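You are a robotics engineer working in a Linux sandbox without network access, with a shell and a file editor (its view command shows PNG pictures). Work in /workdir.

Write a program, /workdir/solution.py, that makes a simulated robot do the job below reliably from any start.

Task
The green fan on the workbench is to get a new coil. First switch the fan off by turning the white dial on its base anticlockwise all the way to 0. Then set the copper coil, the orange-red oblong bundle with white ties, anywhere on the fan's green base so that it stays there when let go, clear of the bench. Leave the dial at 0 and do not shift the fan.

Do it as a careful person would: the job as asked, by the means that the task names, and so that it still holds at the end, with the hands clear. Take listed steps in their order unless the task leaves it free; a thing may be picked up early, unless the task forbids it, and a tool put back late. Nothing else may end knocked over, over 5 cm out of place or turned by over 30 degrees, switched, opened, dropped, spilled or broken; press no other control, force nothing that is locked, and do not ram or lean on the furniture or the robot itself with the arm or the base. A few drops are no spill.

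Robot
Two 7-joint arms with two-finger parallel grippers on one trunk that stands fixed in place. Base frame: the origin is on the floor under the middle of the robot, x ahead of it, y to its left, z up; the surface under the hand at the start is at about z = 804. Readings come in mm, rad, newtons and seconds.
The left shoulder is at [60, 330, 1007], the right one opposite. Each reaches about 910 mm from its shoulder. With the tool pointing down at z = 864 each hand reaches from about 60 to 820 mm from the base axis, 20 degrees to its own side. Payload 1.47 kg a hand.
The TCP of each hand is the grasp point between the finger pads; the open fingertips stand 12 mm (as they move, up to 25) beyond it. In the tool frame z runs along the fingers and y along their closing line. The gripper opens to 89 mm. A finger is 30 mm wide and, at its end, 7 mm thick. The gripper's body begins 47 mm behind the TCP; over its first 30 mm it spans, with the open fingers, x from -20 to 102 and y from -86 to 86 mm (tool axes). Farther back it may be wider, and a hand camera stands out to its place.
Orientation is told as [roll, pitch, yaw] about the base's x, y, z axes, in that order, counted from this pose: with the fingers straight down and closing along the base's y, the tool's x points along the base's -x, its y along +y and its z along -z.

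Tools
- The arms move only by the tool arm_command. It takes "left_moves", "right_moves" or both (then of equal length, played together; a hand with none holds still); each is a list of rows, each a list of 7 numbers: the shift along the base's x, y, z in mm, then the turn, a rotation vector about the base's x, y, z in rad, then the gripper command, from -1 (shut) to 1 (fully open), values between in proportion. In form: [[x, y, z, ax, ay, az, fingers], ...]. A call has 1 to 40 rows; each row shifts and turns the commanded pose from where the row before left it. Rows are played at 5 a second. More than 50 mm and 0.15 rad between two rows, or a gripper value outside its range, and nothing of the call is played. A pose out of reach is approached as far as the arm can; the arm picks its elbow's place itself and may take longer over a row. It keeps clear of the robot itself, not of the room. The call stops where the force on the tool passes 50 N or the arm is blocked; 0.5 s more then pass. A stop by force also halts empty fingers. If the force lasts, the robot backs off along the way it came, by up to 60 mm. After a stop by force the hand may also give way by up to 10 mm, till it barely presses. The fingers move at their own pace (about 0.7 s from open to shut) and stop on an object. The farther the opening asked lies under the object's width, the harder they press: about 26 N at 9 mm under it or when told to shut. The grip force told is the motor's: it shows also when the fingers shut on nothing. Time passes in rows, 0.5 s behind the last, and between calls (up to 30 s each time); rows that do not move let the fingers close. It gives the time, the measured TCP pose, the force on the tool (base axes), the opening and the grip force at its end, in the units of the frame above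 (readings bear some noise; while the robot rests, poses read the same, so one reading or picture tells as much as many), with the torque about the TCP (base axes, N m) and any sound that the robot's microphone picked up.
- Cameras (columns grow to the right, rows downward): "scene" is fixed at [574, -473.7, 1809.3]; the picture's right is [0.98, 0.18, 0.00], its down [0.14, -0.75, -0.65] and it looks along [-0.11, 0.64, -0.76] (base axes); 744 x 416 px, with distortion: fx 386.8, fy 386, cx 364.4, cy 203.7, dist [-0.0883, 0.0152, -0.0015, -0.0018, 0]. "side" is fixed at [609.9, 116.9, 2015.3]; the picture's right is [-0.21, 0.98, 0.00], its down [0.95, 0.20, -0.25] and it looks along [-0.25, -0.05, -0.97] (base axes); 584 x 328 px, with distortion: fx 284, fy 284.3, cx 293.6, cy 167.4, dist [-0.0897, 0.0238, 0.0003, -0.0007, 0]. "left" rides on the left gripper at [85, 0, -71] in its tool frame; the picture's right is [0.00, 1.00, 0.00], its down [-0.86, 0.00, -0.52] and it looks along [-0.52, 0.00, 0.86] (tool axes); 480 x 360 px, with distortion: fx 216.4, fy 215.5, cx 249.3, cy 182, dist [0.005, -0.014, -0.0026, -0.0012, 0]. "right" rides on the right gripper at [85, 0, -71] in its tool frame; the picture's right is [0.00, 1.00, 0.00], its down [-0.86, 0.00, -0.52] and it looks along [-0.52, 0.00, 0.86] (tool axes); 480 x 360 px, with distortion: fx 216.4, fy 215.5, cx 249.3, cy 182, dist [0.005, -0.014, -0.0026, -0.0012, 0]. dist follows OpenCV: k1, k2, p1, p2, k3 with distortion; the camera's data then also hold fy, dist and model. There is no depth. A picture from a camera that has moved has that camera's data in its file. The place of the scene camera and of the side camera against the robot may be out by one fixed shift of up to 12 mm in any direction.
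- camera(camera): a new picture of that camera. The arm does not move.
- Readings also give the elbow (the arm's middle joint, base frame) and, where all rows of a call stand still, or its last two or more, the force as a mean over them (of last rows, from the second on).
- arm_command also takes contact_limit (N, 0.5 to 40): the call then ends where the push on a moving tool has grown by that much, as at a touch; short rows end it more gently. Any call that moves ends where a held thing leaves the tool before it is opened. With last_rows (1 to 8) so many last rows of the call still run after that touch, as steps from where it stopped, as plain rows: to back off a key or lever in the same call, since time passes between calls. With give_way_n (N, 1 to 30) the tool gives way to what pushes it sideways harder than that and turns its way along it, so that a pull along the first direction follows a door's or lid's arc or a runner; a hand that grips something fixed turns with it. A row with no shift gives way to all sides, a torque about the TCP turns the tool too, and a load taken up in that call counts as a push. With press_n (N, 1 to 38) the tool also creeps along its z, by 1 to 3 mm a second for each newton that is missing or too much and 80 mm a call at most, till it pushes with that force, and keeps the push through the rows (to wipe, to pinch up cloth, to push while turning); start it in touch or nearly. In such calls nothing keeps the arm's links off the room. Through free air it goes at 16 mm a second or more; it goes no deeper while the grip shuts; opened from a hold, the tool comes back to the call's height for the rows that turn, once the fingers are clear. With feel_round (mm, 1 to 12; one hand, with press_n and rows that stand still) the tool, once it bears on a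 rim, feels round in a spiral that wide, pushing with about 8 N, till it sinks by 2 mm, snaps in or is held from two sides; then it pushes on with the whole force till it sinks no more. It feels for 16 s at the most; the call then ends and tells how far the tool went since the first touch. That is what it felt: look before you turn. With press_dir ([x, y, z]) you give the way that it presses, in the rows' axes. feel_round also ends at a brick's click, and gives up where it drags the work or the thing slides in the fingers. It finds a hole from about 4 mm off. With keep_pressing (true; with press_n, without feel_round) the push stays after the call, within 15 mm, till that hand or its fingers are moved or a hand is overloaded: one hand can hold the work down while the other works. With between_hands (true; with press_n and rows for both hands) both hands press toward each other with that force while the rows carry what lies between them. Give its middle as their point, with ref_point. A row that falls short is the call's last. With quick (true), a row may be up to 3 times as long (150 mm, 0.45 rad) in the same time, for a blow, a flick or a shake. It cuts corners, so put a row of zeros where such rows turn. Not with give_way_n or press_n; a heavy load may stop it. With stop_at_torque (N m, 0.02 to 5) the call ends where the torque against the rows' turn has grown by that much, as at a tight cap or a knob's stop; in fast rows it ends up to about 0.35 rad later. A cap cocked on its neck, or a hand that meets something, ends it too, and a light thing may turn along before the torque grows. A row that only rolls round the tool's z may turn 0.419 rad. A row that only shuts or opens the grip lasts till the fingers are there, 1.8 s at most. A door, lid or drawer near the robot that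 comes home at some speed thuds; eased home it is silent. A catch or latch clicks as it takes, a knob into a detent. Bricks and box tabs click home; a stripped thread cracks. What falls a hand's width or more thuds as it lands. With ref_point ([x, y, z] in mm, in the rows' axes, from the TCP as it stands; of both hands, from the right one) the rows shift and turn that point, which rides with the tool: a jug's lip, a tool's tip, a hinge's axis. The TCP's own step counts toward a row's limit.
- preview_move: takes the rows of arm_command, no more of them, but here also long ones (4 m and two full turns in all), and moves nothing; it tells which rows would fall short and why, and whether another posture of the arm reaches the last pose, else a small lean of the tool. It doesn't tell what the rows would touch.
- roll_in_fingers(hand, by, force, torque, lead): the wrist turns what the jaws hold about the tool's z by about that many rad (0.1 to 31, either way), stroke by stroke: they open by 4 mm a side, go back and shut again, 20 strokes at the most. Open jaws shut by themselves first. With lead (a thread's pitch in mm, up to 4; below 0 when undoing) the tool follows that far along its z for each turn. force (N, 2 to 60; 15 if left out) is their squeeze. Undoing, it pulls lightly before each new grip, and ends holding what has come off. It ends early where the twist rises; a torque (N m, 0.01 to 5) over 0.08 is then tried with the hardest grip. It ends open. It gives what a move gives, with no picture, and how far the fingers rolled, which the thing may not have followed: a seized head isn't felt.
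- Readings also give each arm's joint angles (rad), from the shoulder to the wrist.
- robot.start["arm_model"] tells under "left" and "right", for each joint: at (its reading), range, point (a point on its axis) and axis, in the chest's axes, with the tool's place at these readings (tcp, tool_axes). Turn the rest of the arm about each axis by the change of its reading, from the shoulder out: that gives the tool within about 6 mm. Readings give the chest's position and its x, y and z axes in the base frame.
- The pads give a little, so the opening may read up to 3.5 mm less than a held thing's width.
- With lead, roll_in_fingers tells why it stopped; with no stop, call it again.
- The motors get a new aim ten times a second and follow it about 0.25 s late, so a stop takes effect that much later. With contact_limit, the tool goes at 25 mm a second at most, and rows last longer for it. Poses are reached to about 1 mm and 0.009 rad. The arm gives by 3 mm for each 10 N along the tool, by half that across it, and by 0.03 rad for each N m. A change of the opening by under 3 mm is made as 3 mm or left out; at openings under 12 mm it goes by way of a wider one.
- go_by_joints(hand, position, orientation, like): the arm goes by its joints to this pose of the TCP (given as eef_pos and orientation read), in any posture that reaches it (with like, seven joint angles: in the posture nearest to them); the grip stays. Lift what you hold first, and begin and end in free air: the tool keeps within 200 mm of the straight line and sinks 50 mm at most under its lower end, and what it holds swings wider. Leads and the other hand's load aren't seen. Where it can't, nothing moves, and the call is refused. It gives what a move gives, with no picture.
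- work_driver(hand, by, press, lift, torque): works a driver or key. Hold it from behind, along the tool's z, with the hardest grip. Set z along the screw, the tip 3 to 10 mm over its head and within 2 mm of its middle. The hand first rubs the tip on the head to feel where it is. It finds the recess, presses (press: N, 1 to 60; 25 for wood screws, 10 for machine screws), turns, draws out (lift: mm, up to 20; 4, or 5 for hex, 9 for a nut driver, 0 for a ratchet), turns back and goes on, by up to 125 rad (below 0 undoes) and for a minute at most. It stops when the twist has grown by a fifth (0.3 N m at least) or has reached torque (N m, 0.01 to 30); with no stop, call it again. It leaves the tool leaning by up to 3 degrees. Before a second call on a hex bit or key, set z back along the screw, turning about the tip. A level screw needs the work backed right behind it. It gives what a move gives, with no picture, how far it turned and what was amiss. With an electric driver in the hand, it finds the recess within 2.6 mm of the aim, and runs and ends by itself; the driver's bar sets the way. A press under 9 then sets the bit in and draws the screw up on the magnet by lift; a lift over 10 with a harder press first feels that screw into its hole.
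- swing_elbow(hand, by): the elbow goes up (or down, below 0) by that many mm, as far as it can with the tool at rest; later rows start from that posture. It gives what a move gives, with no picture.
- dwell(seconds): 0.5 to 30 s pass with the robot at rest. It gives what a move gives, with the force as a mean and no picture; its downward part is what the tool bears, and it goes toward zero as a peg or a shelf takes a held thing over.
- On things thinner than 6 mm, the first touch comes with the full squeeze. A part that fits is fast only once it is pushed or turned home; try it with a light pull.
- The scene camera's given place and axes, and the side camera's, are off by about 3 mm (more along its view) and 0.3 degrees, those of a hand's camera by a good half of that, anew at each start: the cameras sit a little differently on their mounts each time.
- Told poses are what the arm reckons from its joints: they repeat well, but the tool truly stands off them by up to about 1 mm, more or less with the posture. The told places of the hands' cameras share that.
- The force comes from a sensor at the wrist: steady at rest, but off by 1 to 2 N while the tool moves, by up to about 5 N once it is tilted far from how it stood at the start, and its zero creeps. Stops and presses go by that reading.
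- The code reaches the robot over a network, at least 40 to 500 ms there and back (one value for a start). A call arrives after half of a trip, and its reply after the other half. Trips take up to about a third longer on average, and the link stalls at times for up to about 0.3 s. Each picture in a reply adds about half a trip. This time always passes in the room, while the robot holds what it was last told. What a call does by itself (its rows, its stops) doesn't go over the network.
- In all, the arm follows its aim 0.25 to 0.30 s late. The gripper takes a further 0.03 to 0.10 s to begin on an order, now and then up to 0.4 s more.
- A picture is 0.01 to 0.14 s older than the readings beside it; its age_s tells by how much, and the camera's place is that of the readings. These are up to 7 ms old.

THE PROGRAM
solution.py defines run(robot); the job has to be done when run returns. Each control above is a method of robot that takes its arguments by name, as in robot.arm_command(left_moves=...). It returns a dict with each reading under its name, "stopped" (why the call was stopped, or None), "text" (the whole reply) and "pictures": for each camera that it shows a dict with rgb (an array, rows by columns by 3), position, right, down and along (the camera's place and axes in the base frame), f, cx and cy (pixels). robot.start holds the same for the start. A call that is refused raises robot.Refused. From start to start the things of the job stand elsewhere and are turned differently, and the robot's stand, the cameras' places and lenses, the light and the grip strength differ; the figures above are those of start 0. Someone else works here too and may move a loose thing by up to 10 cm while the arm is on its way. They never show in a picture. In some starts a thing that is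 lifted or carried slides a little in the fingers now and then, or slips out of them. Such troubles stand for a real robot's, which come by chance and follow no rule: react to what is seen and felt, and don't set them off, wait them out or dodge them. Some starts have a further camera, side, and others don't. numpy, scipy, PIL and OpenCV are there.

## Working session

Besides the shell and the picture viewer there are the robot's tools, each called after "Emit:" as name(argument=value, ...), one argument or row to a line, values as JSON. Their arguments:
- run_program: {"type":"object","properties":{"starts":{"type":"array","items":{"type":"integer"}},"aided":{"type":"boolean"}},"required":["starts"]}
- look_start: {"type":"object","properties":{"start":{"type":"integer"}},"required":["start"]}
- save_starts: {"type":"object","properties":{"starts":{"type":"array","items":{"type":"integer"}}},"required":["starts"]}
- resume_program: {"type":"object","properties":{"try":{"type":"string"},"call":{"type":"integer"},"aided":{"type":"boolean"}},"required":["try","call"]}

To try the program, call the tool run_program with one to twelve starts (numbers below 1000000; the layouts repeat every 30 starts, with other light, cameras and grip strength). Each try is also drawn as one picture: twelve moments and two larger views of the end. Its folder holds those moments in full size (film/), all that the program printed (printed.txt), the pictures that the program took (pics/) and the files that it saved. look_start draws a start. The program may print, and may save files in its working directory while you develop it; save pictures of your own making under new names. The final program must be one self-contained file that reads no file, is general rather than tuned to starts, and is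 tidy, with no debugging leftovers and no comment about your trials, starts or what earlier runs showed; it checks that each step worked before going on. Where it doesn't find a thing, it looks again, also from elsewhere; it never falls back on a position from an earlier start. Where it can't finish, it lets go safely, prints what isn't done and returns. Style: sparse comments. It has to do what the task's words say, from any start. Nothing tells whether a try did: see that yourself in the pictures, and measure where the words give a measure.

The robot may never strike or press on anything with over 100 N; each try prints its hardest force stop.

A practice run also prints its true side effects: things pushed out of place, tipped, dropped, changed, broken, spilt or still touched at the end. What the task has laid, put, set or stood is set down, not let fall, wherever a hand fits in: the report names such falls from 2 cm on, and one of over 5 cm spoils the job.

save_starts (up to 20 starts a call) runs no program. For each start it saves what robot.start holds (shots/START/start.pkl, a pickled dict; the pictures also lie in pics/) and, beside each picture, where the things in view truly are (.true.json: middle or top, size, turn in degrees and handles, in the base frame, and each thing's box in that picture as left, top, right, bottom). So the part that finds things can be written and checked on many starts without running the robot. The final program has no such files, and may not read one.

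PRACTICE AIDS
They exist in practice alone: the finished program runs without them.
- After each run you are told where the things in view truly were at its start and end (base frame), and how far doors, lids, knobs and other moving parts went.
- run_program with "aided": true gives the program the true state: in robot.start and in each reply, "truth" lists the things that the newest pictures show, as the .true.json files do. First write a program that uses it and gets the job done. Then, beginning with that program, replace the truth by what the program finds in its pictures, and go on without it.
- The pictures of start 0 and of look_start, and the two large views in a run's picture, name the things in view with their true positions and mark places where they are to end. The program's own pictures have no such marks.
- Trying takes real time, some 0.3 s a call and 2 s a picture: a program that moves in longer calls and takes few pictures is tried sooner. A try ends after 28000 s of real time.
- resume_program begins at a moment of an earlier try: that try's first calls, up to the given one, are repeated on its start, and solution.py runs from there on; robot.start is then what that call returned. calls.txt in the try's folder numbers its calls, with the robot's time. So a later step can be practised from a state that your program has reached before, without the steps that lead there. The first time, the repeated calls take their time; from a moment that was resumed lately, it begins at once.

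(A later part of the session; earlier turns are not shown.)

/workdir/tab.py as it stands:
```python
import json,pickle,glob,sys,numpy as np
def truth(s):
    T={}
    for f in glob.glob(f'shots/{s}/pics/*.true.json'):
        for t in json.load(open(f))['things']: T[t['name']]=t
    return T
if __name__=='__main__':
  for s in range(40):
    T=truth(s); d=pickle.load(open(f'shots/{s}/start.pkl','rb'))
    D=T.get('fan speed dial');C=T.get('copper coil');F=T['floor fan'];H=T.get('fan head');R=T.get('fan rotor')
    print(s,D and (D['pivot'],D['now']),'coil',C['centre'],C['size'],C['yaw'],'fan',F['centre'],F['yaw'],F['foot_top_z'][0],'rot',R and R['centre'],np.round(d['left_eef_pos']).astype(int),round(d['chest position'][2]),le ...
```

View /workdir/v/a.png

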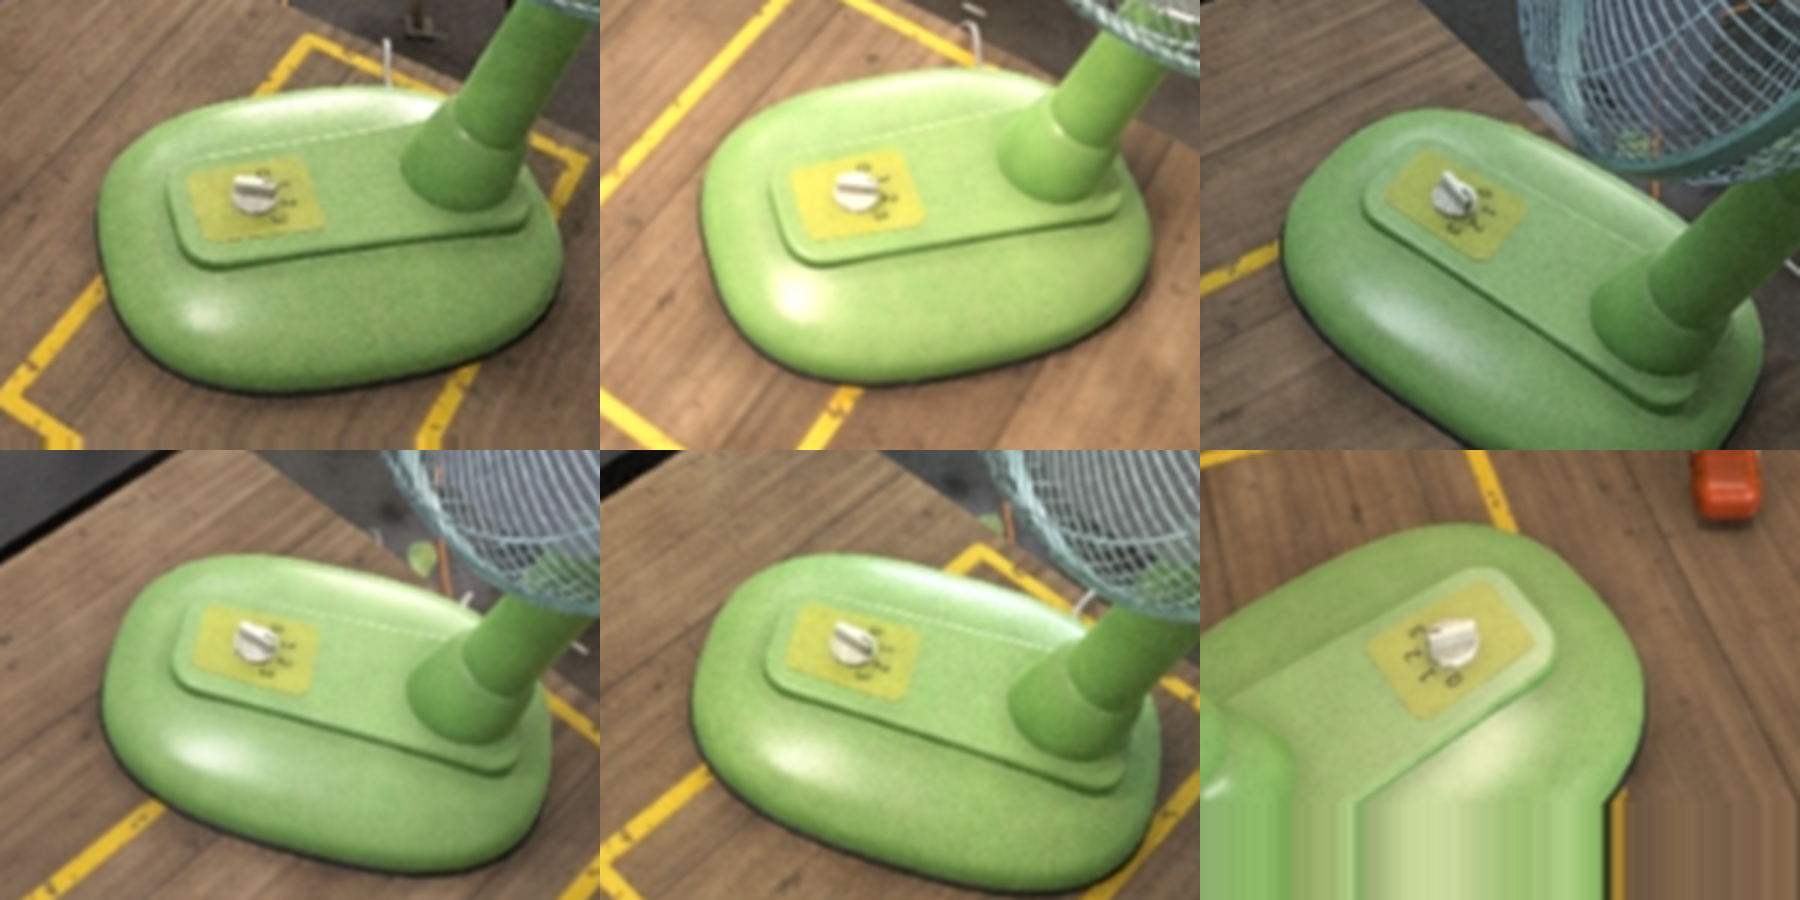

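```bash
cd /workdir; cat > lib.py <<'E'
import json,pickle,glob,numpy as np,cv2
from tab import truth
def load(s): return pickle.load(open(f'shots/{s}/start.pkl','rb'))
def project(p,P):
    P=np.asarray(P,float); d=P-np.asarray(p['position'])
    z=d@np.asarray(p['along']); x=d@np.asarray(p['right'])/z; y=d@np.asarray(p['down'])/z
    k1,k2,p1,p2,k3=p['dist']; r=x*x+y*y; g=1+r*(k1+r*(k2+r*k3))
    return np.stack([p['cx']+p['f']*(x*g+2*p1*x*y+p2*(r+2*x*x)),p['cy']+p['fy']*(y*g+p1*(r+2*y*y)+2*p2*x*y)],-1)
def rect(p,o,a,ur,vr,res,dz=0):
    u=np.arange(*ur,res);v=np.arange(vr[1],vr[0],-res)
    U,V=np.meshgrid(u,v)
    P=np.stack([o[0]+U*np.cos(a)-V*np.sin(a),o[1]+U*np.sin(a)+V*np.cos(a),U*0+o[2]+dz],-1)
    q=project(p,P).astype(np.float32)
    return cv2.remap(p['rgb'],q[...,0],q[...,1],cv2.INTER_CUBIC)
def loadpic(f):
    p=json.load(open(f.replace('.png','.json'))); p={k:(np.array(v) if isinstance(v,list) else v) for k,v in p.items()}
    p['rgb']=cv2.imread(f)[...,::-1].copy(); return p
E
python3 -c "
from lib import *
acc=[]
for s in range(40):
    T=truth(s);d=load(s)
    o=np.array(T['fan speed dial']['pivot']);a=np.radians(T['floor fan']['yaw']-66)
    Rm=np.array([[np.cos(a),np.sin(a),0],[-np.sin(a),np.cos(a),0],[0,0,1]])
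    if 'fan head' in T and 'fan rotor' in T and s<20: print(s,np.round(Rm@(T['fan head']['pivot']-o)),np.round(Rm@(T['fan head']['centre']-o)),np.round(Rm@(T['fan rotor']['pivot']-o)),np.round(Rm@T['fan rotor']['axis'],2),T['fan head']['now'])
    acc.append(rect(d['pictures']['scene'],o,a,(-150,300),(-175,175),.4))
im=np.median(np.array(acc),0).astype(np.uint8)[...,::-1].copy()
for u in range(-150,300,50):
  for v in range(-150,175,50): cv2.drawMarker(im,(int((u+150)/.4),int((175-v)/.4)),(255,0,0),0,8)
cv2.imwrite('v/a.png',im)
"
```

```text
0 [252.   1. 345.] [222. -16. 443.] [159. -47. 474.] [-0.81 -0.42  0.41] -0.2
8 [253.   0. 346.] [221. -16. 443.] [159. -47. 475.] [-0.81 -0.42  0.41] -0.2
9 [252.   1. 346.] [221. -15. 443.] [159. -47. 475.] [-0.81 -0.42  0.41] -0.2
12 [252.   1. 346.] [221. -14. 443.] [158. -47. 475.] [-0.81 -0.42  0.41] -0.2
18 [253.  -2. 346.] [222. -17. 443.] [159. -48. 475.] [-0.82 -0.41  0.41] -0.2
```

View /workdir/v/a.png

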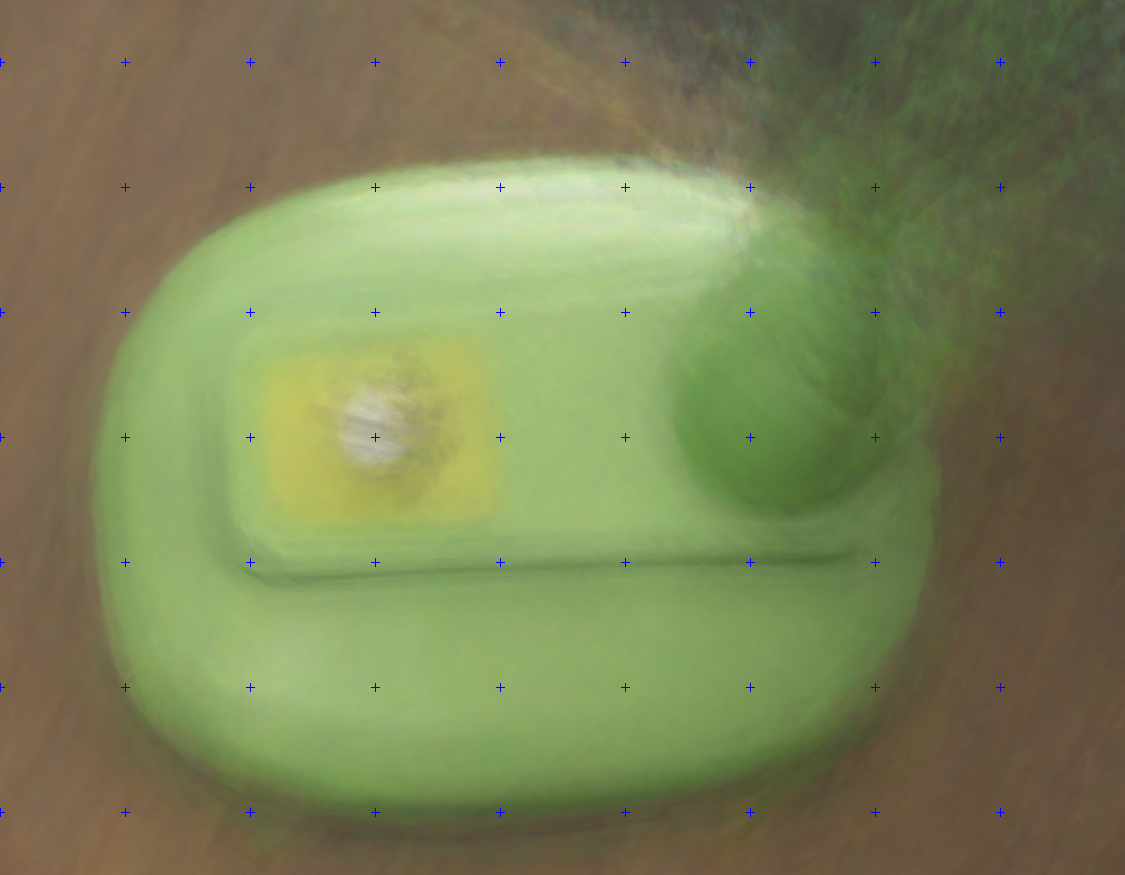

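```bash
cd /workdir; cat > head.py <<'E'
import numpy as np, cv2, pickle
from scipy.spatial.transform import Rotation as Rot
DOWN=np.diag([-1.,1,-1])
def rz(a): return Rot.from_rotvec([0,0,a]).as_matrix()
def tool(yaw,lean=0): return rz(yaw)@Rot.from_rotvec([0,lean,0]).as_matrix()@DOWN
class B:
    def __init__(s,robot):
        s.r=robot;s.last=robot.start;s.g={'left':1,'right':1}
    def pose(s,h):
        return np.array(s.last[h+'_eef_pos']),Rot.from_euler('xyz',s.last[h+'_orientation']).as_matrix()@DOWN
    def rows(s,h,p,R,step=40,turn=.14):
        p0,R0=s.pose(h); d=np.asarray(p)-p0; w=Rot.from_matrix(R@R0.T).as_rotvec()
        n=max(1,int(np.ceil(max(np.linalg.norm(d)/step,np.linalg.norm(w)/turn))))
        return [[*map(float,d/n),*map(float,w/n),s.g[h]]]*n
    def move(s,h,p,R,step=40,turn=.14,**k):
        rows=s.rows(h,p,R,step,turn)
        for i in range(0,len(rows),40):
            s.last=s.r.arm_command(**{h+'_moves':rows[i:i+40]},**k)
            if s.last['stopped']: break
        q,Q=s.pose(h); L=s.last
        print(h,'t',L['clock'],'at',q,'err',np.round(q-p,1),np.round(Rot.from_matrix(Q@R.T).as_rotvec(),3),'F',L[h+'_wrist_force'],'T',L[h+'_wrist_torque'],'w',L[h+'_width'],'J',L[h+'_joint angles'],L['stopped'],L.get('sound'))
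    def grip(s,h,w):
        s.g[h]=float(np.clip(w/44.5-1,-1,1)); s.last=s.r.arm_command(**{h+'_moves':[[0]*6+[s.g[h]]]*2});L=s.last
        print('grip',w,L[h+'_width'],L[h+'_grip_force'],L[h+'_eef_pos'],L[h+'_wrist_force'],L[h+'_wrist_torque'])
    def cam(s,c):
        r=s.r.camera(camera=c); s.truth={t['name']:t for t in r.get('truth',[])}; return r
E
cat head.py > solution.py; cat >> solution.py <<'E'
def run(robot):
    b=B(robot); T={t['name']:t for t in robot.start['truth']}
    o=np.array(T['fan speed dial']['pivot']);a=np.radians(T['floor fan']['yaw']-63);F=rz(a)
    r=robot.preview_move(left_moves=[[100,0,-300,0,0,0,1],[700,0,0,0,0,0,1]]);print({k:v for k,v in r.items()})
    r=robot.preview_move(left_moves=[[100,0,-300,0,0,0,1]]);print({k:v for k,v in r.items()})
    b.move('right',[250,-400,1300],tool(-.6))
    print(b.last['text'],list(b.last),list(b.last['pictures']))
    b.move('left',o+F@[-100,30,200],tool(a-.35));r=b.cam('left');print(r['text'],list(r))
    b.move('left',o+F@[-20,0,110],tool(a-.35));b.cam('left')
    b.move('left',o+F@[0,0,60],tool(a-.35));b.cam('left');b.cam('scene');b.cam('side')
    b.grip('left',30);b.cam('left')
    b.move('left',o+F@[0,0,60],tool(a+.35));b.cam('left')
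    b.move('left',o+F@[0,0,60],tool(a+1.05));b.cam('left');b.cam('scene')
    b.grip('left',89)
    b.move('left',o+F@[-20,100,70],tool(a+1.9,.55));b.cam('left');b.cam('scene')
    b.move('left',o+F@[0,35,60],tool(a+1.9,.55));b.cam('left');b.cam('scene')
    b.move('left',o+F@[30,35,70],tool(a+1.9,.55));b.cam('left');b.cam('scene');b.cam('side')
    b.move('left',o+F@[-100,35,120],tool(a+1.9,.55));b.cam('left')
    c=np.array(T['copper coil']['centre']);y=np.radians(T['copper coil']['yaw']+270)
    b.move('left',c+[0,0,150],tool(y,.55));b.cam('left')
    b.move('left',c+[0,0,70],tool(y,.55));b.cam('left');b.cam('scene')
E
```

```text
(no output)
```

Emit:
run_program(
  starts=[0],
  aided=true,
)

```text
start 0: the program ran to its end; ended at 43 s after 36 calls; force stops 0; side effects: none; picture: runs/003_start0/film.png
truly, at the start (base frame, mm): fan speed dial middle [495.0, 110.0, 870.0], turned to 80.0 degrees (shut 0.0, open 120.0); copper coil middle [455.0, -141.0, 822.0], turned -69.0 degrees; floor fan middle [543.0, 160.0, 1003.0], turned 111.0 degrees; fan rotor middle [641.0, 188.0, 1339.0], turned to 44766.7 degrees (shut 0.0, open 360.0); fan head middle [663.0, 256.0, 1307.0], turned to -0.2 degrees (shut 0.0, open -24.0)
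truly, at the end (base frame, mm): fan speed dial middle [495.0, 110.0, 870.0], turned to 80.0 degrees (shut 0.0, open 120.0); copper coil middle [455.0, -141.0, 822.0], turned -69.0 degrees; floor fan middle [543.0, 160.0, 1003.0], turned 111.0 degrees; clutch lining middle [576.0, -221.0, 810.0], turned -75.0 degrees; clutch lining middle [617.0, -214.0, 814.0], turned -95.0 degrees; clutch lining middle [582.0, -301.0, 814.0], turned -107.0 degrees; clutch lining middle [666.0, -202.0, 812.0], turned -27.0 degrees; clutch lining middle [653.0, -267.0, 810.0], turned -32.0 degrees; left bench drawer middle [434.0, -9.0, 668.0], slid to 0.0 (shut 0.0, open 320.0); clutch lining middle [641.0, -318.0, 810.0], turned -17.0 degrees; clutch lining middle [696.0, -238.0, 814.0], turned -83.0 degrees; clutch lining middle [696.0, -305.0, 810.0], turned -117.0 degrees; clutch lining middle [737.0, -260.0, 815.0], turned -131.0 degrees; dressing stick middle [665.0, -378.0, 816.0], turned 4.0 degrees; clutch lining middle [754.0, -249.0, 816.0], turned -76.0 degrees; clutch lining middle [762.0, -256.0, 810.0], turned -119.0 degrees
truly, parts that move: fan speed dial turns from 0 (shut) to 120 (open) degrees: 80 at the start, 80 to 80 on the way, 80 at the end; fan rotor turns from 0 (shut) to 360 (open) degrees: 44766.7 at the start, 44766.7 to 259678 on the way, 259678 at the end; fan head turns from 0 (shut) to -24 (open) degrees: -0.2 at the start, -0.2 to -0.2 on the way, -0.2 at the end; left bench drawer slides from 0 (shut) to 320 (open) mm: 0 at the start, 0 to 0 on the way, 0 at the end
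', 'right_wrist_force', 'right_wrist_torque', 'right_width', 'right_grip_force', 'right_joint angles', 'right_elbow', "right joints allow a turn about the tool's z of", 'chest position', 'chest axes', 'truth', 'pictures'] []
left t 6.3 at [ 406.3   56.2 1064.7] err [0.5 0.4 0.7] [ 0.003 -0.002 -0.001] F [0.1, -0.4, 0.4] T [0.05, 0.03, 0.0] w 88.8 J [0.539, -0.131, 0.122, 1.902, 0.012, 1.368, -1.997] None None
taken ['stopped', 'text', 'taken', 'truth', 'pictures']
left t 8.8 at [481.5  94.5 973.7] err [-0.1 -0.6 -0.3] [-0.005  0.001 -0.001] F [0.0, 0.2, 0.6] T [-0.04, 0.02, 0.01] w 88.8 J [0.463, 0.04, 0.045, 1.977, 0.003, 1.124, -2.149] None None
left t 10.7 at [494.7 110.9 923.6] err [-0.3  0.9 -0.4] [-0.002 -0.001  0.001] F [-0.3, 0.7, 0.1] T [-0.07, -0.04, 0.01] w 88.8 J [0.436, 0.099, 0.03, 2.053, -0.002, 0.988, -2.185] None None
grip 30 30.0 0.0 [494.6, 110.2, 924.2] [-0.3, 0.5, 0.3] [-0.07, -0.04, 0.01]
left t 17.1 at [495.  110.3 924.2] err [0.  0.3 0.2] [-0.001  0.003  0.002] F [0.2, 0.5, 0.2] T [-0.08, 0.03, 0.0] w 30.0 J [0.459, 0.103, 0.007, 2.044, 0.002, 0.995, -1.485] None None
left t 19.6 at [495.  110.2 924.1] err [0.  0.2 0.1] [-0.003  0.001  0.   ] F [0.1, 0.2, 0.0] T [-0.02, 0.03, -0.01] w 30.0 J [0.482, 0.103, -0.016, 2.046, 0.005, 0.995, -0.791] None None
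grip 89 88.8 0.0 [495.0, 110.2, 924.2] [-0.2, 0.2, 0.2] [-0.03, -0.02, 0.0]
left t 25.3 at [406.7 162.4 933.2] err [-0.6  0.3 -0.8] [-0.002 -0.001  0.001] F [0.0, 0.1, 0.1] T [-0.03, 0.03, -0.01] w 88.8 J [0.351, -0.562, 0.136, 2.887, 0.113, 0.262, -0.016] None None
left t 28.7 at [468.9 133.9 924.7] err [-0.1  0.5  0.7] [ 0.002  0.004 -0.001] F [0.1, 0.5, 0.1] T [-0.07, 0.03, -0.03] w 88.8 J [0.288, -0.258, 0.178, 2.679, 0.065, 0.171, 0.007] None None
left t 31.5 at [489.  155.9 933.7] err [-0.1  0.2 -0.3] [ 0.001  0.002 -0.003] F [0.3, 0.7, 0.8] T [-0.07, 0.08, -0.04] w 88.8 J [0.316, -0.244, 0.082, 2.639, 0.113, 0.199, -0.11] None None
left t 35.3 at [401.6  58.3 983.8] err [-0.5 -0.8 -0.2] [ 0.002 -0.002 -0.003] F [0.4, 0.2, 0.3] T [-0.02, 0.07, -0.03] w 88.8 J [0.307, -0.475, 0.412, 2.63, 0.037, 0.422, 0.293] None None
left t 38.2 at [ 456.2 -140.6  972.2] err [1.2 0.4 0.2] [ 0.001 -0.003  0.009] F [0.0, 0.6, 0.3] T [-0.1, 0.01, -0.06] w 88.8 J [0.386, 0.597, 0.916, 1.52, -1.038, 1.4, 1.876] None None
left t 41.5 at [ 455.4 -140.9  892.5] err [0.4 0.1 0.5] [-0.  0.  0.] F [0.0, 0.4, 0.3] T [-0.06, 0.02, -0.04] w 88.8 J [0.393, 0.686, 0.869, 1.616, -1.131, 1.286, 1.988] None None
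```

```bash
cd /workdir; head -c 3500 runs/003_start0/printed.txt; ls runs/003_start0 runs/003_start0/pics | tr '\n' ' '; head -8 runs/003_start0/calls.txt | cut -c1-200
cat > mont.py <<'E'
import sys,glob,cv2,numpy as np,os
def mont(ims,out,cols,names=None):
    h=max(i.shape[0] for i in ims);w=max(i.shape[1] for i in ims)
    rows=(len(ims)+cols-1)//cols;M=np.zeros((rows*h,cols*w,3),np.uint8)
    for k,i in enumerate(ims):
        if i.ndim==2:i=cv2.cvtColor(i,cv2.COLOR_GRAY2BGR)
        i=i.copy()
        if names: cv2.putText(i,str(names[k]),(3,13),0,.45,(0,255,255),1)
        M[k//cols*h:k//cols*h+i.shape[0],k%cols*w:k%cols*w+i.shape[1]]=i
    cv2.imwrite(out,M)
if __name__=='__main__':
    out,cols,sc=sys.argv[1],int(sys.argv[2]),float(sys.argv[3]);fs=sys.argv[4:]
    mont([cv2.resize(cv2.imread(f),None,fx=sc,fy=sc,interpolation=cv2.INTER_AREA if sc<1 else cv2.INTER_CUBIC) for f in fs],out,cols,[f.split('/')[1]+' '+os.path.basename(f)[:-4] for f in fs])
E
python3 mont.py v/a.png 4 1 $(ls runs/003_start0/pics/*left.png | tail -12); python3 mont.py v/b.png 3 .85 $(ls runs/003_start0/pics/*scene.png | tail -6)
```

```text
{'stopped': None, 'text': 'left hand would fall short: row 2 (row 2: the arm is stretched; short by 415.0 mm and 0.0 rad; no clear posture reaches the last pose from here)', 'left hand would fall short': 'row 2 (row 2: the arm is stretched; short by 415.0 mm and 0.0 rad; no clear posture reaches the last pose from here)', 'truth': [{'name': 'fan speed dial', 'centre': [495.0, 110.0, 870.0], 'handles': [[495.0, 110.0, 876.0]], 'moves': 'turns', 'axis': [0.0, 0.0, -1.0], 'pivot': [495.0, 110.0, 864.0], 'now': 80.0, 'shut_open': [0.0, 120.0]}, {'name': 'copper coil', 'centre': [455.0, -141.0, 822.0], 'size': [48.0, 130.0, 36.0], 'yaw': -69.0, 'tilt':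 0, 'foot_top_z': [804.0, 840.0]}, {'name': 'floor fan', 'centre': [543.0, 160.0, 1003.0], 'size': [312.0, 370.0, 399.0], 'yaw': 111.0, 'tilt': 0, 'foot_top_z': [804.0, 1203.0]}, {'name': 'fan rotor', 'centre': [641.0, 188.0, 1339.0], 'moves': 'turns', 'axis': [-0.28, -0.87, 0.41], 'pivot': [641.0, 189.0, 1338.0], 'now': 46572.4, 'shut_open': [0.0, 360.0]}, {'name': 'fan head', 'centre': [663.0, 256.0, 1307.0], 'moves': 'turns', 'axis': [-0.95, 0.31, 0.0], 'pivot': [673.0, 289.0, 1209.0], 'now': -0.2, 'shut_open': [0.0, -24.0]}], 'pictures': {}}
{'stopped': None, 'text': 'every row is in reach', 'every row is in reach': '', 'truth': [{'name': 'fan speed dial', 'centre': [495.0, 110.0, 870.0], 'handles': [[495.0, 110.0, 876.0]], 'moves': 'turns', 'axis': [0.0, 0.0, -1.0], 'pivot': [495.0, 110.0, 864.0], 'now': 80.0, 'shut_open': [0.0, 120.0]}, {'name': 'copper coil', 'centre': [455.0, -141.0, 822.0], 'size': [48.0, 130.0, 36.0], 'yaw': -69.0, 'tilt': 0, 'foot_top_z': [804.0, 840.0]}, {'name': 'floor fan', 'centre': [543.0, 160.0, 1003.0], 'size': [312.0, 370.0, 399.0], 'yaw': 111.0, 'tilt': 0, 'foot_top_z': [804.0, 1203.0]}, {'name': 'fan rotor', 'centre': [641.0, 188.0, 1339.0], 'moves': 'turns', 'axis': [-0.28, -0.87, 0.41], 'pivot': [641.0, 189.0, 1338.0], 'now': 49581.9, 'shut_open': [0.0, 360.0]}, {'name': 'fan head', 'centre': [663.0, 256.0, 1307.0], 'moves': 'turns', 'axis': [-0.95, 0.31, 0.0], 'pivot': [673.0, 289.0, 1209.0], 'now': -0.2, 'shut_open': [0.0, -24.0]}], 'pictures': {}}
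right t 3.6 at [ 249.9 -400.5 1299.3] err [-0.1 -0.5 -0.7] [-0.001  0.003 -0.002] F [0.0, -0.2, 0.3] T [0.02, 0.01, -0.01] w 88.8 J [0.606, -0.644, -0.351, 1.478, -0.271, 2.262, -2.393] None None
clock: 3.6
left_eef_pos: [294.4, 126.4, 1359.6]
left_orientation: [-0.002, 0.0, 0.0]
left_wrist_force: [0.4, 0.4, 0.0]
left_wrist_torque: [-0.05, 0.07, 0.0]
left_width: 88.8
left_grip_force: 0.1
left_joint angles: [0.618, 0.058, 0.112, 0.656, -0.009, 2.428, -2.421]
left_elbow: [113.0, 285.1, 1297.1]
right_eef_pos: [249.9, -400.5, 1299.3]
right_orientation: [-0.002, 0.002, -0.602]
right_wrist_force: [0.0, -0.2, 0.3]
right_wrist_torque: [0.02, 0.01, -0.01]
right_width: 88.8
right_grip_force: 0.0
right_joint angles: [0.606, -0.644, -0.351, 1.478, -0.271, 2.262, -2.393]
right_elbow: [-42.0, -423.0, 1271.0]
right joints allow a turn about the tool's z of: [6.283, -1.571]
chest position: [-0.1, 0.2, 1007.2]
chest axes: [[1.0, -0.0001, 0.0], [0.0001, 1.0, -0.0001], [0.0, 0.0001, 1.0]] ['stopped', 'text', 'clock', 'left_eef_pos', 'left_orientation', 'left_wrist_force', 'left_wrist_torque', 'left_width', 'left_grip_force', 'left_joint angles', 'left_elbow', 'right_eef_pos', 'right_orientation', 'right_wrist_force', 'right_wrist_torque', 'right_width', 'right_grip_force', 'right_joint angles', 'right_elbow', "right joints alloruns/003_start0: calls.txt film film.png pics printed.txt solution.py  runs/003_start0/pics: 000_left.json 000_left.png 000_right.json 000_right.png 000_scene.json 000_scene.png 000_side.json 000_side.png 006_left.json 006_left.png 008_left.json 008_left.png 010_left.json 010_left.png 011_scene.json 011_scene.png 012_side.json 012_side.png 014_left.json 014_left.png 017_left.json 017_left.png 019_left.json 019_left.png 020_scene.json 020_scene.png 023_left.json 023_left.png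 024_scene.json 024_scene.png 026_left.json 026_left.png 027_scene.json 027_scene.png 029_left.json 029_left.png 030_scene.json 030_scene.png 031_side.json 031_side.png 033_left.json 033_left.png 036_left.json 036_left.png 038_left.json 038_left.png 039_scene.json 039_scene.png 1 0.3 s preview_move
2 0.8 s preview_move
3 3.6 s arm_command
4 6.3 s arm_command
5 6.7 s camera
6 8.8 s arm_command
7 9.2 s camera
8 10.7 s arm_command
```

View /workdir/v/a.png

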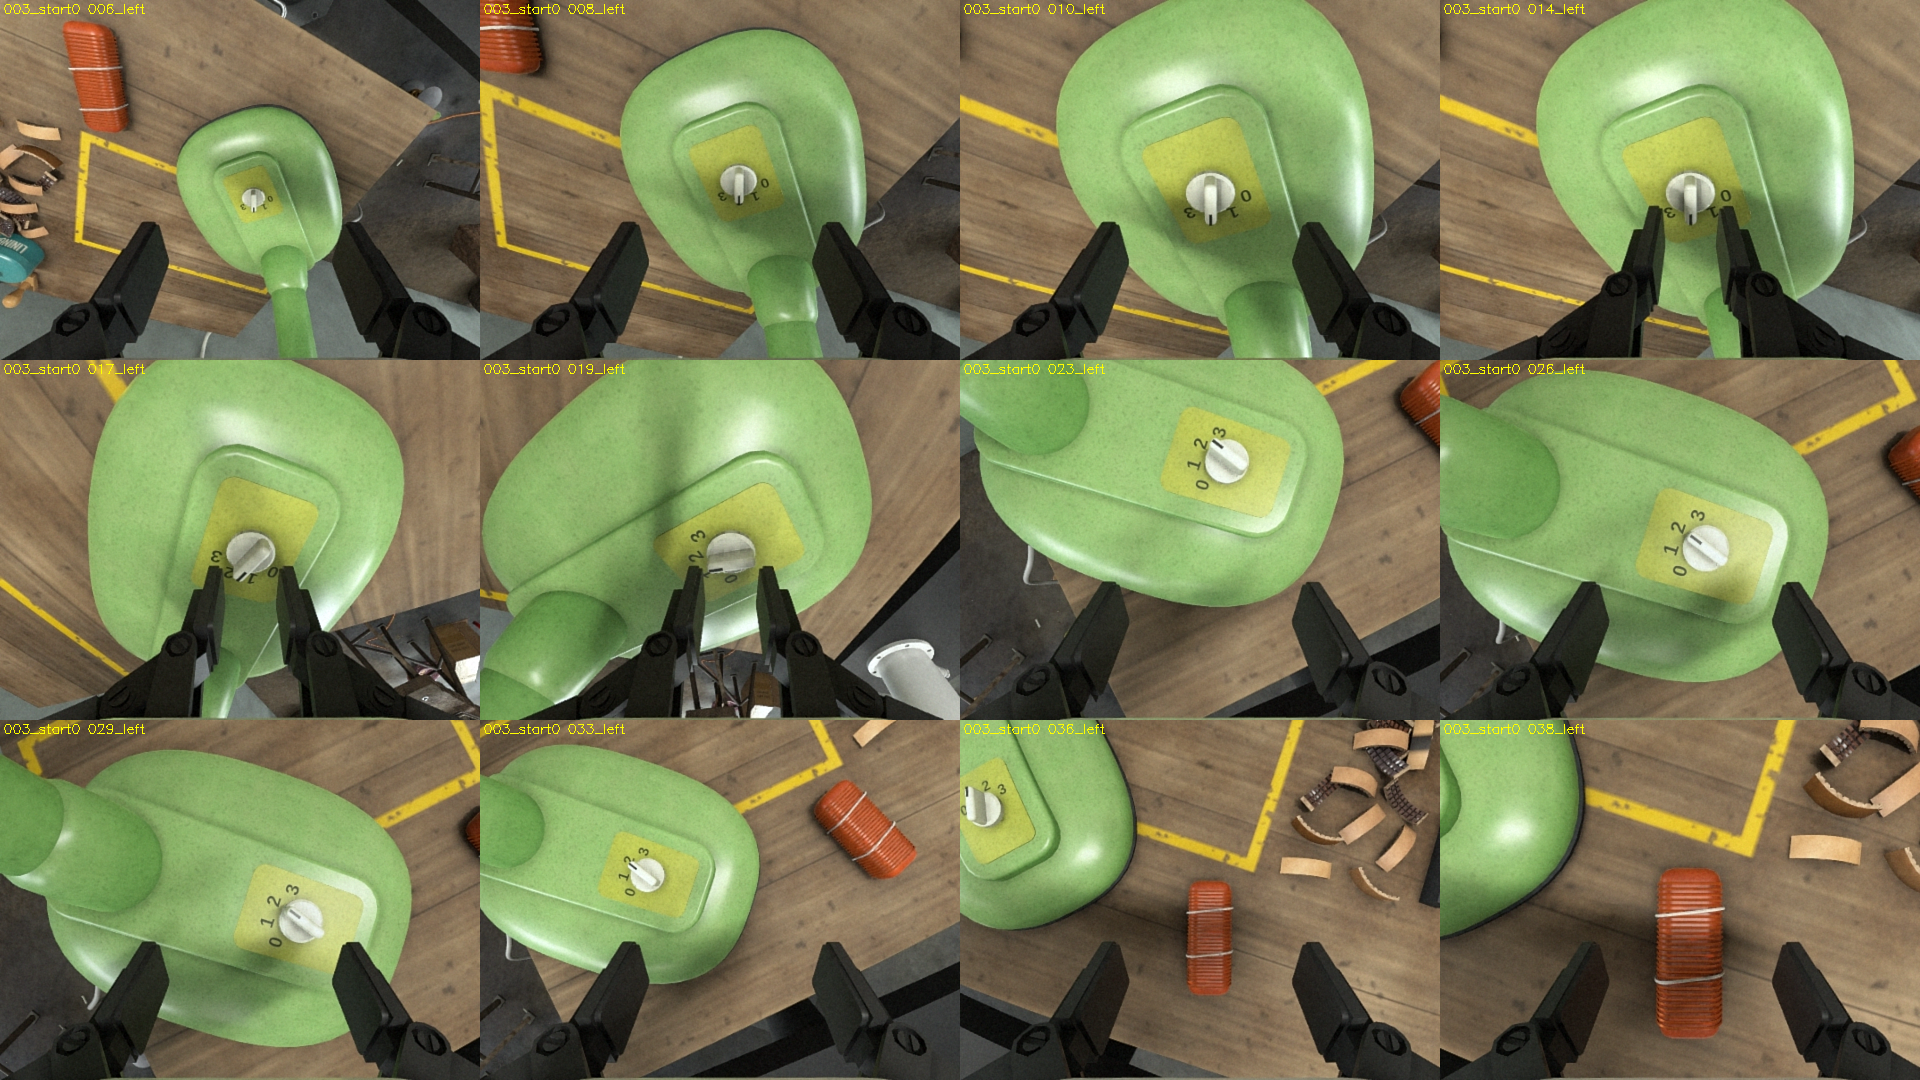

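View /workdir/v/b.png

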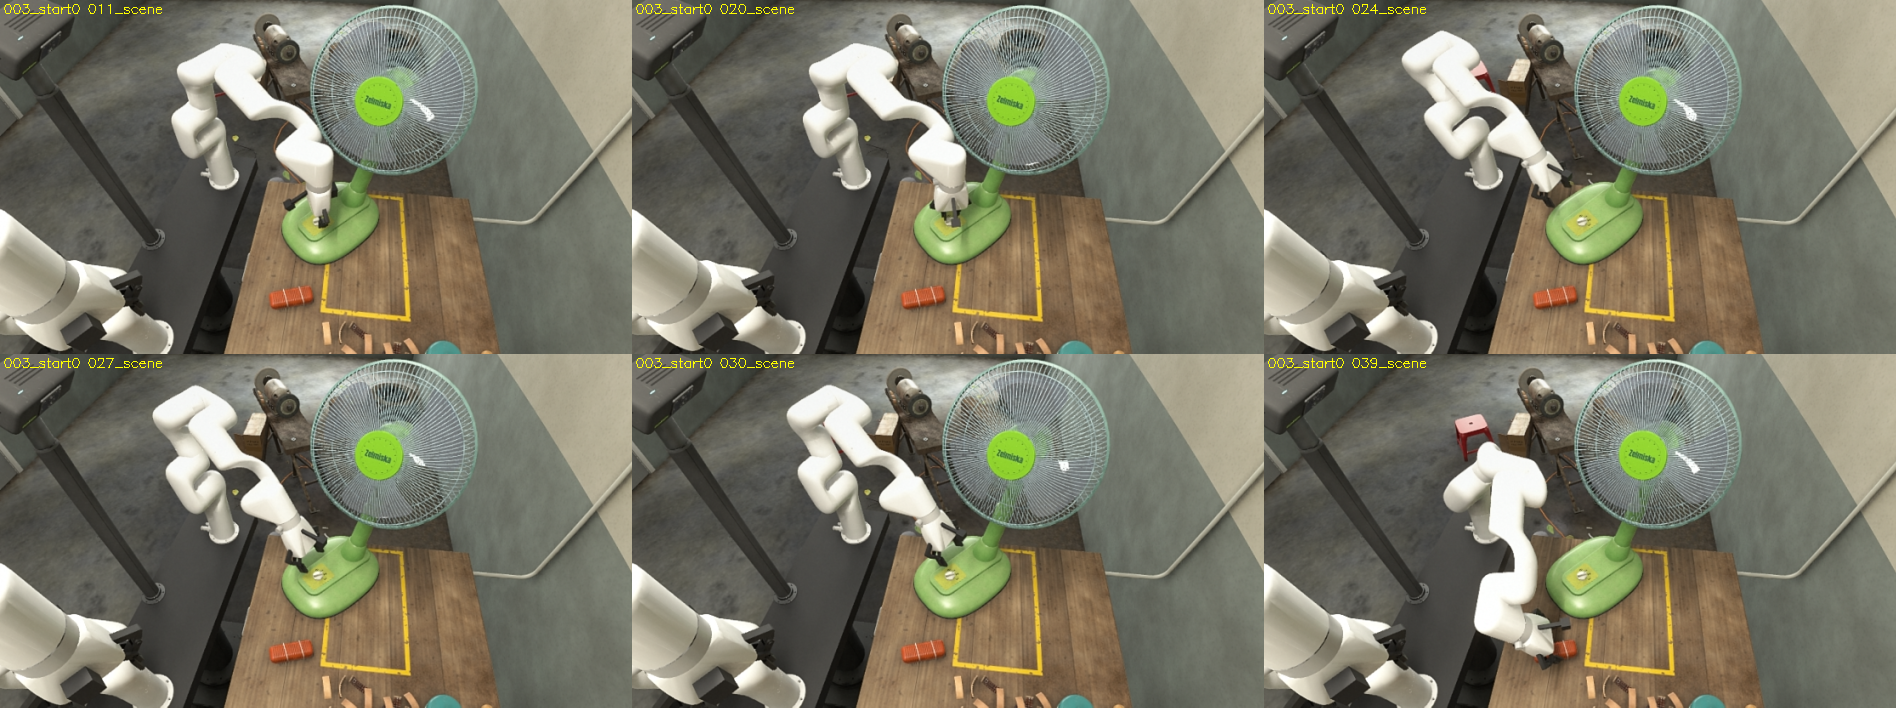

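```bash
cd /workdir; python3 -c "
from lib import *
from mont import mont
o=np.array([495,110,864.]);a=np.radians(48)
ims=[];n=[]
for dz in (0,7,17):
 for k in ('008','010','019','023','029'):
    p=loadpic(f'runs/003_start0/pics/{k}_left.png')
    im=rect(p,o,a,(-55,55),(-45,45),.3,dz)[...,::-1].copy()
    for u in range(-50,55,10):
      for v in range(-40,45,10): cv2.drawMarker(im,(round((u+55)/.3),round((45-v)/.3)),(255,0,0),0,4)
    ims.append(im);n.append(f'{k} {dz}')
mont(ims,'v/a.png',5,n)
"
cat > headfit.py <<'E'
from lib import *
from mont import mont
ims=[];n=[]
piv=np.array([159,-47,475.]);ax=np.array([-.812,-.418,.407]);ax/=np.linalg.norm(ax)
e1=np.cross(ax,[0,0,1]);e1/=np.linalg.norm(e1);e2=np.cross(ax,e1)
for s,c in ((0,'scene'),(2,'scene'),(6,'scene'),(14,'scene'),(9,'scene'),(0,'side')):
    T=truth(s);d=load(s);o=np.array(T['fan speed dial']['pivot']);a=np.radians(T['floor fan']['yaw']-66)
    Rm=np.array([[np.cos(a),np.sin(a),0],[-np.sin(a),np.cos(a),0],[0,0,1]])
    p=d['pictures'][c];im=p['rgb'][...,::-1].copy()
    t=np.linspace(0,6.3,60)[:,None]
    for off,r,col in ((0,200,(0,0,255)),(40,180,(255,0,255)),(65,55,(255,0,0))):
        P=(piv+ax*off+r*(np.cos(t)*e1+np.sin(t)*e2))@Rm+o
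        for q in project(p,P): cv2.circle(im,tuple(int(x) for x in q),1,col,-1)
    q=project(p,piv@Rm+o)
    ims.append(cv2.resize(cv2.getRectSubPix(im,(320,320),tuple(q)),None,fx=1.5,fy=1.5))
mont(ims,'v/b.png',3)
E
python3 headfit.py
```

```text
(no output)
```

View /workdir/v/a.png

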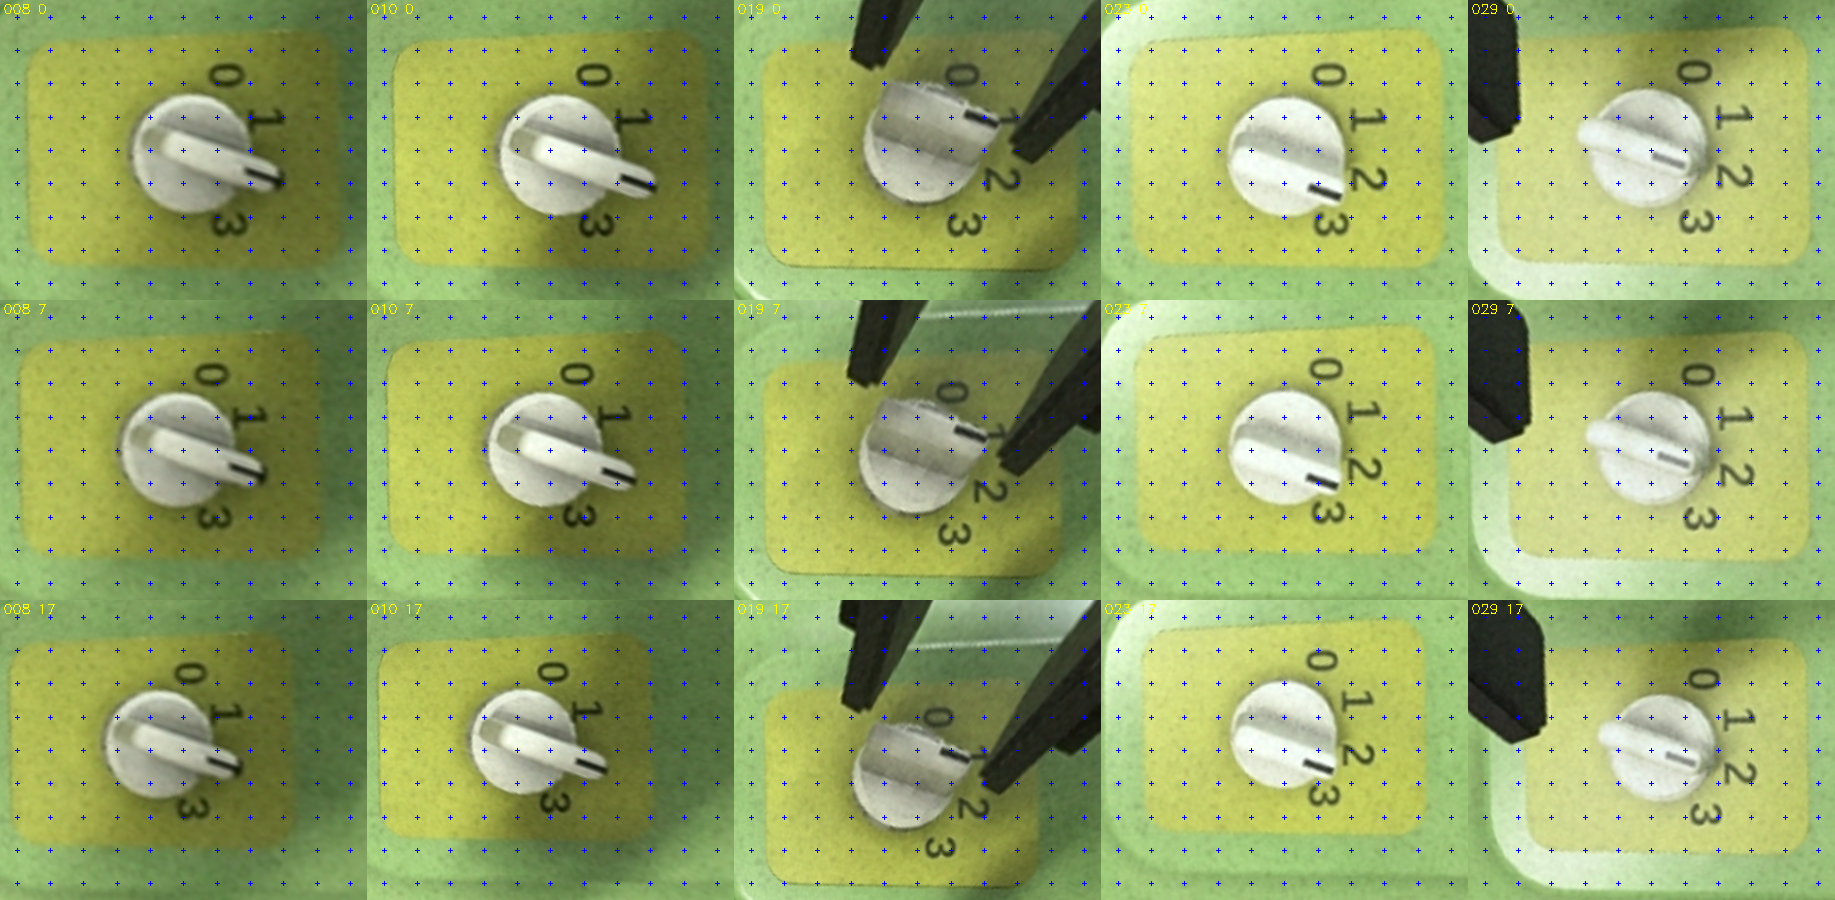

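View /workdir/v/b.png

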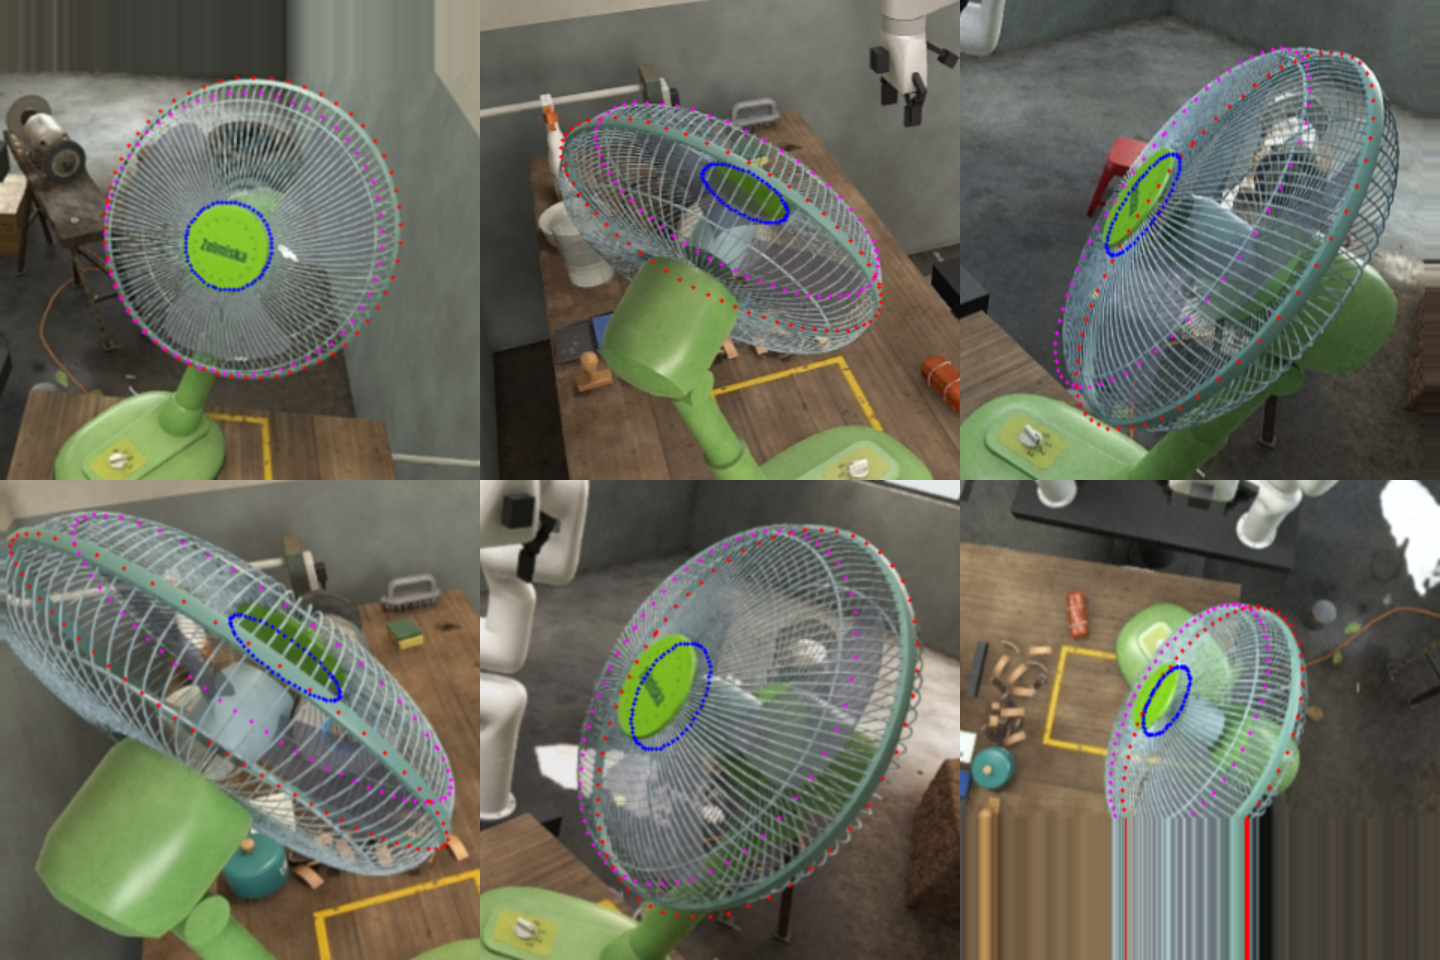

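Emit:
save_starts(
  starts=[40,41,42,43,44,45,46,47,48,49,50,51,52,53,54,55,56,57,58,59],
)

```text
shots/40: start.pkl, pics/000_scene.true.json, pics/000_right.true.json, pics/000_left.true.json, pics/000_side.true.json
shots/41: start.pkl, pics/000_scene.true.json, pics/000_right.true.json, pics/000_left.true.json, pics/000_side.true.json
shots/42: start.pkl, pics/000_scene.true.json, pics/000_right.true.json, pics/000_left.true.json, pics/000_side.true.json
shots/43: start.pkl, pics/000_scene.true.json, pics/000_right.true.json, pics/000_left.true.json, pics/000_side.true.json
shots/44: start.pkl, pics/000_scene.true.json, pics/000_right.true.json, pics/000_left.true.json, pics/000_side.true.json
shots/45: start.pkl, pics/000_scene.true.json, pics/000_right.true.json, pics/000_left.true.json, pics/000_side.true.json
shots/46: start.pkl, pics/000_scene.true.json, pics/000_right.true.json, pics/000_left.true.json, pics/000_side.true.json
shots/47: start.pkl, pics/000_scene.true.json, pics/000_right.true.json, pics/000_left.true.json, pics/000_side.true.json
shots/48: start.pkl, pics/000_scene.true.json, pics/000_right.true.json, pics/000_left.true.json, pics/000_side.true.json
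shots/49: start.pkl, pics/000_scene.true.json, pics/000_right.true.json, pics/000_left.true.json, pics/000_side.true.json
shots/50: start.pkl, pics/000_scene.true.json, pics/000_right.true.json, pics/000_left.true.json, pics/000_side.true.json
shots/51: start.pkl, pics/000_scene.true.json, pics/000_right.true.json, pics/000_left.true.json, pics/000_side.true.json
shots/52: start.pkl, pics/000_scene.true.json, pics/000_right.true.json, pics/000_left.true.json, pics/000_side.true.json
shots/53: start.pkl, pics/000_scene.true.json, pics/000_right.true.json, pics/000_left.true.json, pics/000_side.true.json
shots/54: start.pkl, pics/000_scene.true.json, pics/000_right.true.json, pics/000_left.true.json, pics/000_side.true.json
shots/55: start.pkl, pics/000_scene.true.json, pics/000_right.true.json, pics/000_left.true.json, pics/000_side.true.json
shots/56: start.pkl, pics/000_scene.true.json, pics/000_right.true.json, pics/000_left.true.json, pics/000_side.true.json
shots/57: start.pkl, pics/000_scene.true.json, pics/000_right.true.json, pics/000_left.true.json, pics/000_side.true.json
shots/58: start.pkl, pics/000_scene.true.json, pics/000_right.true.json, pics/000_left.true.json, pics/000_side.true.json
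shots/59: start.pkl, pics/000_scene.true.json, pics/000_right.true.json, pics/000_left.true.json, pics/000_side.true.json
```

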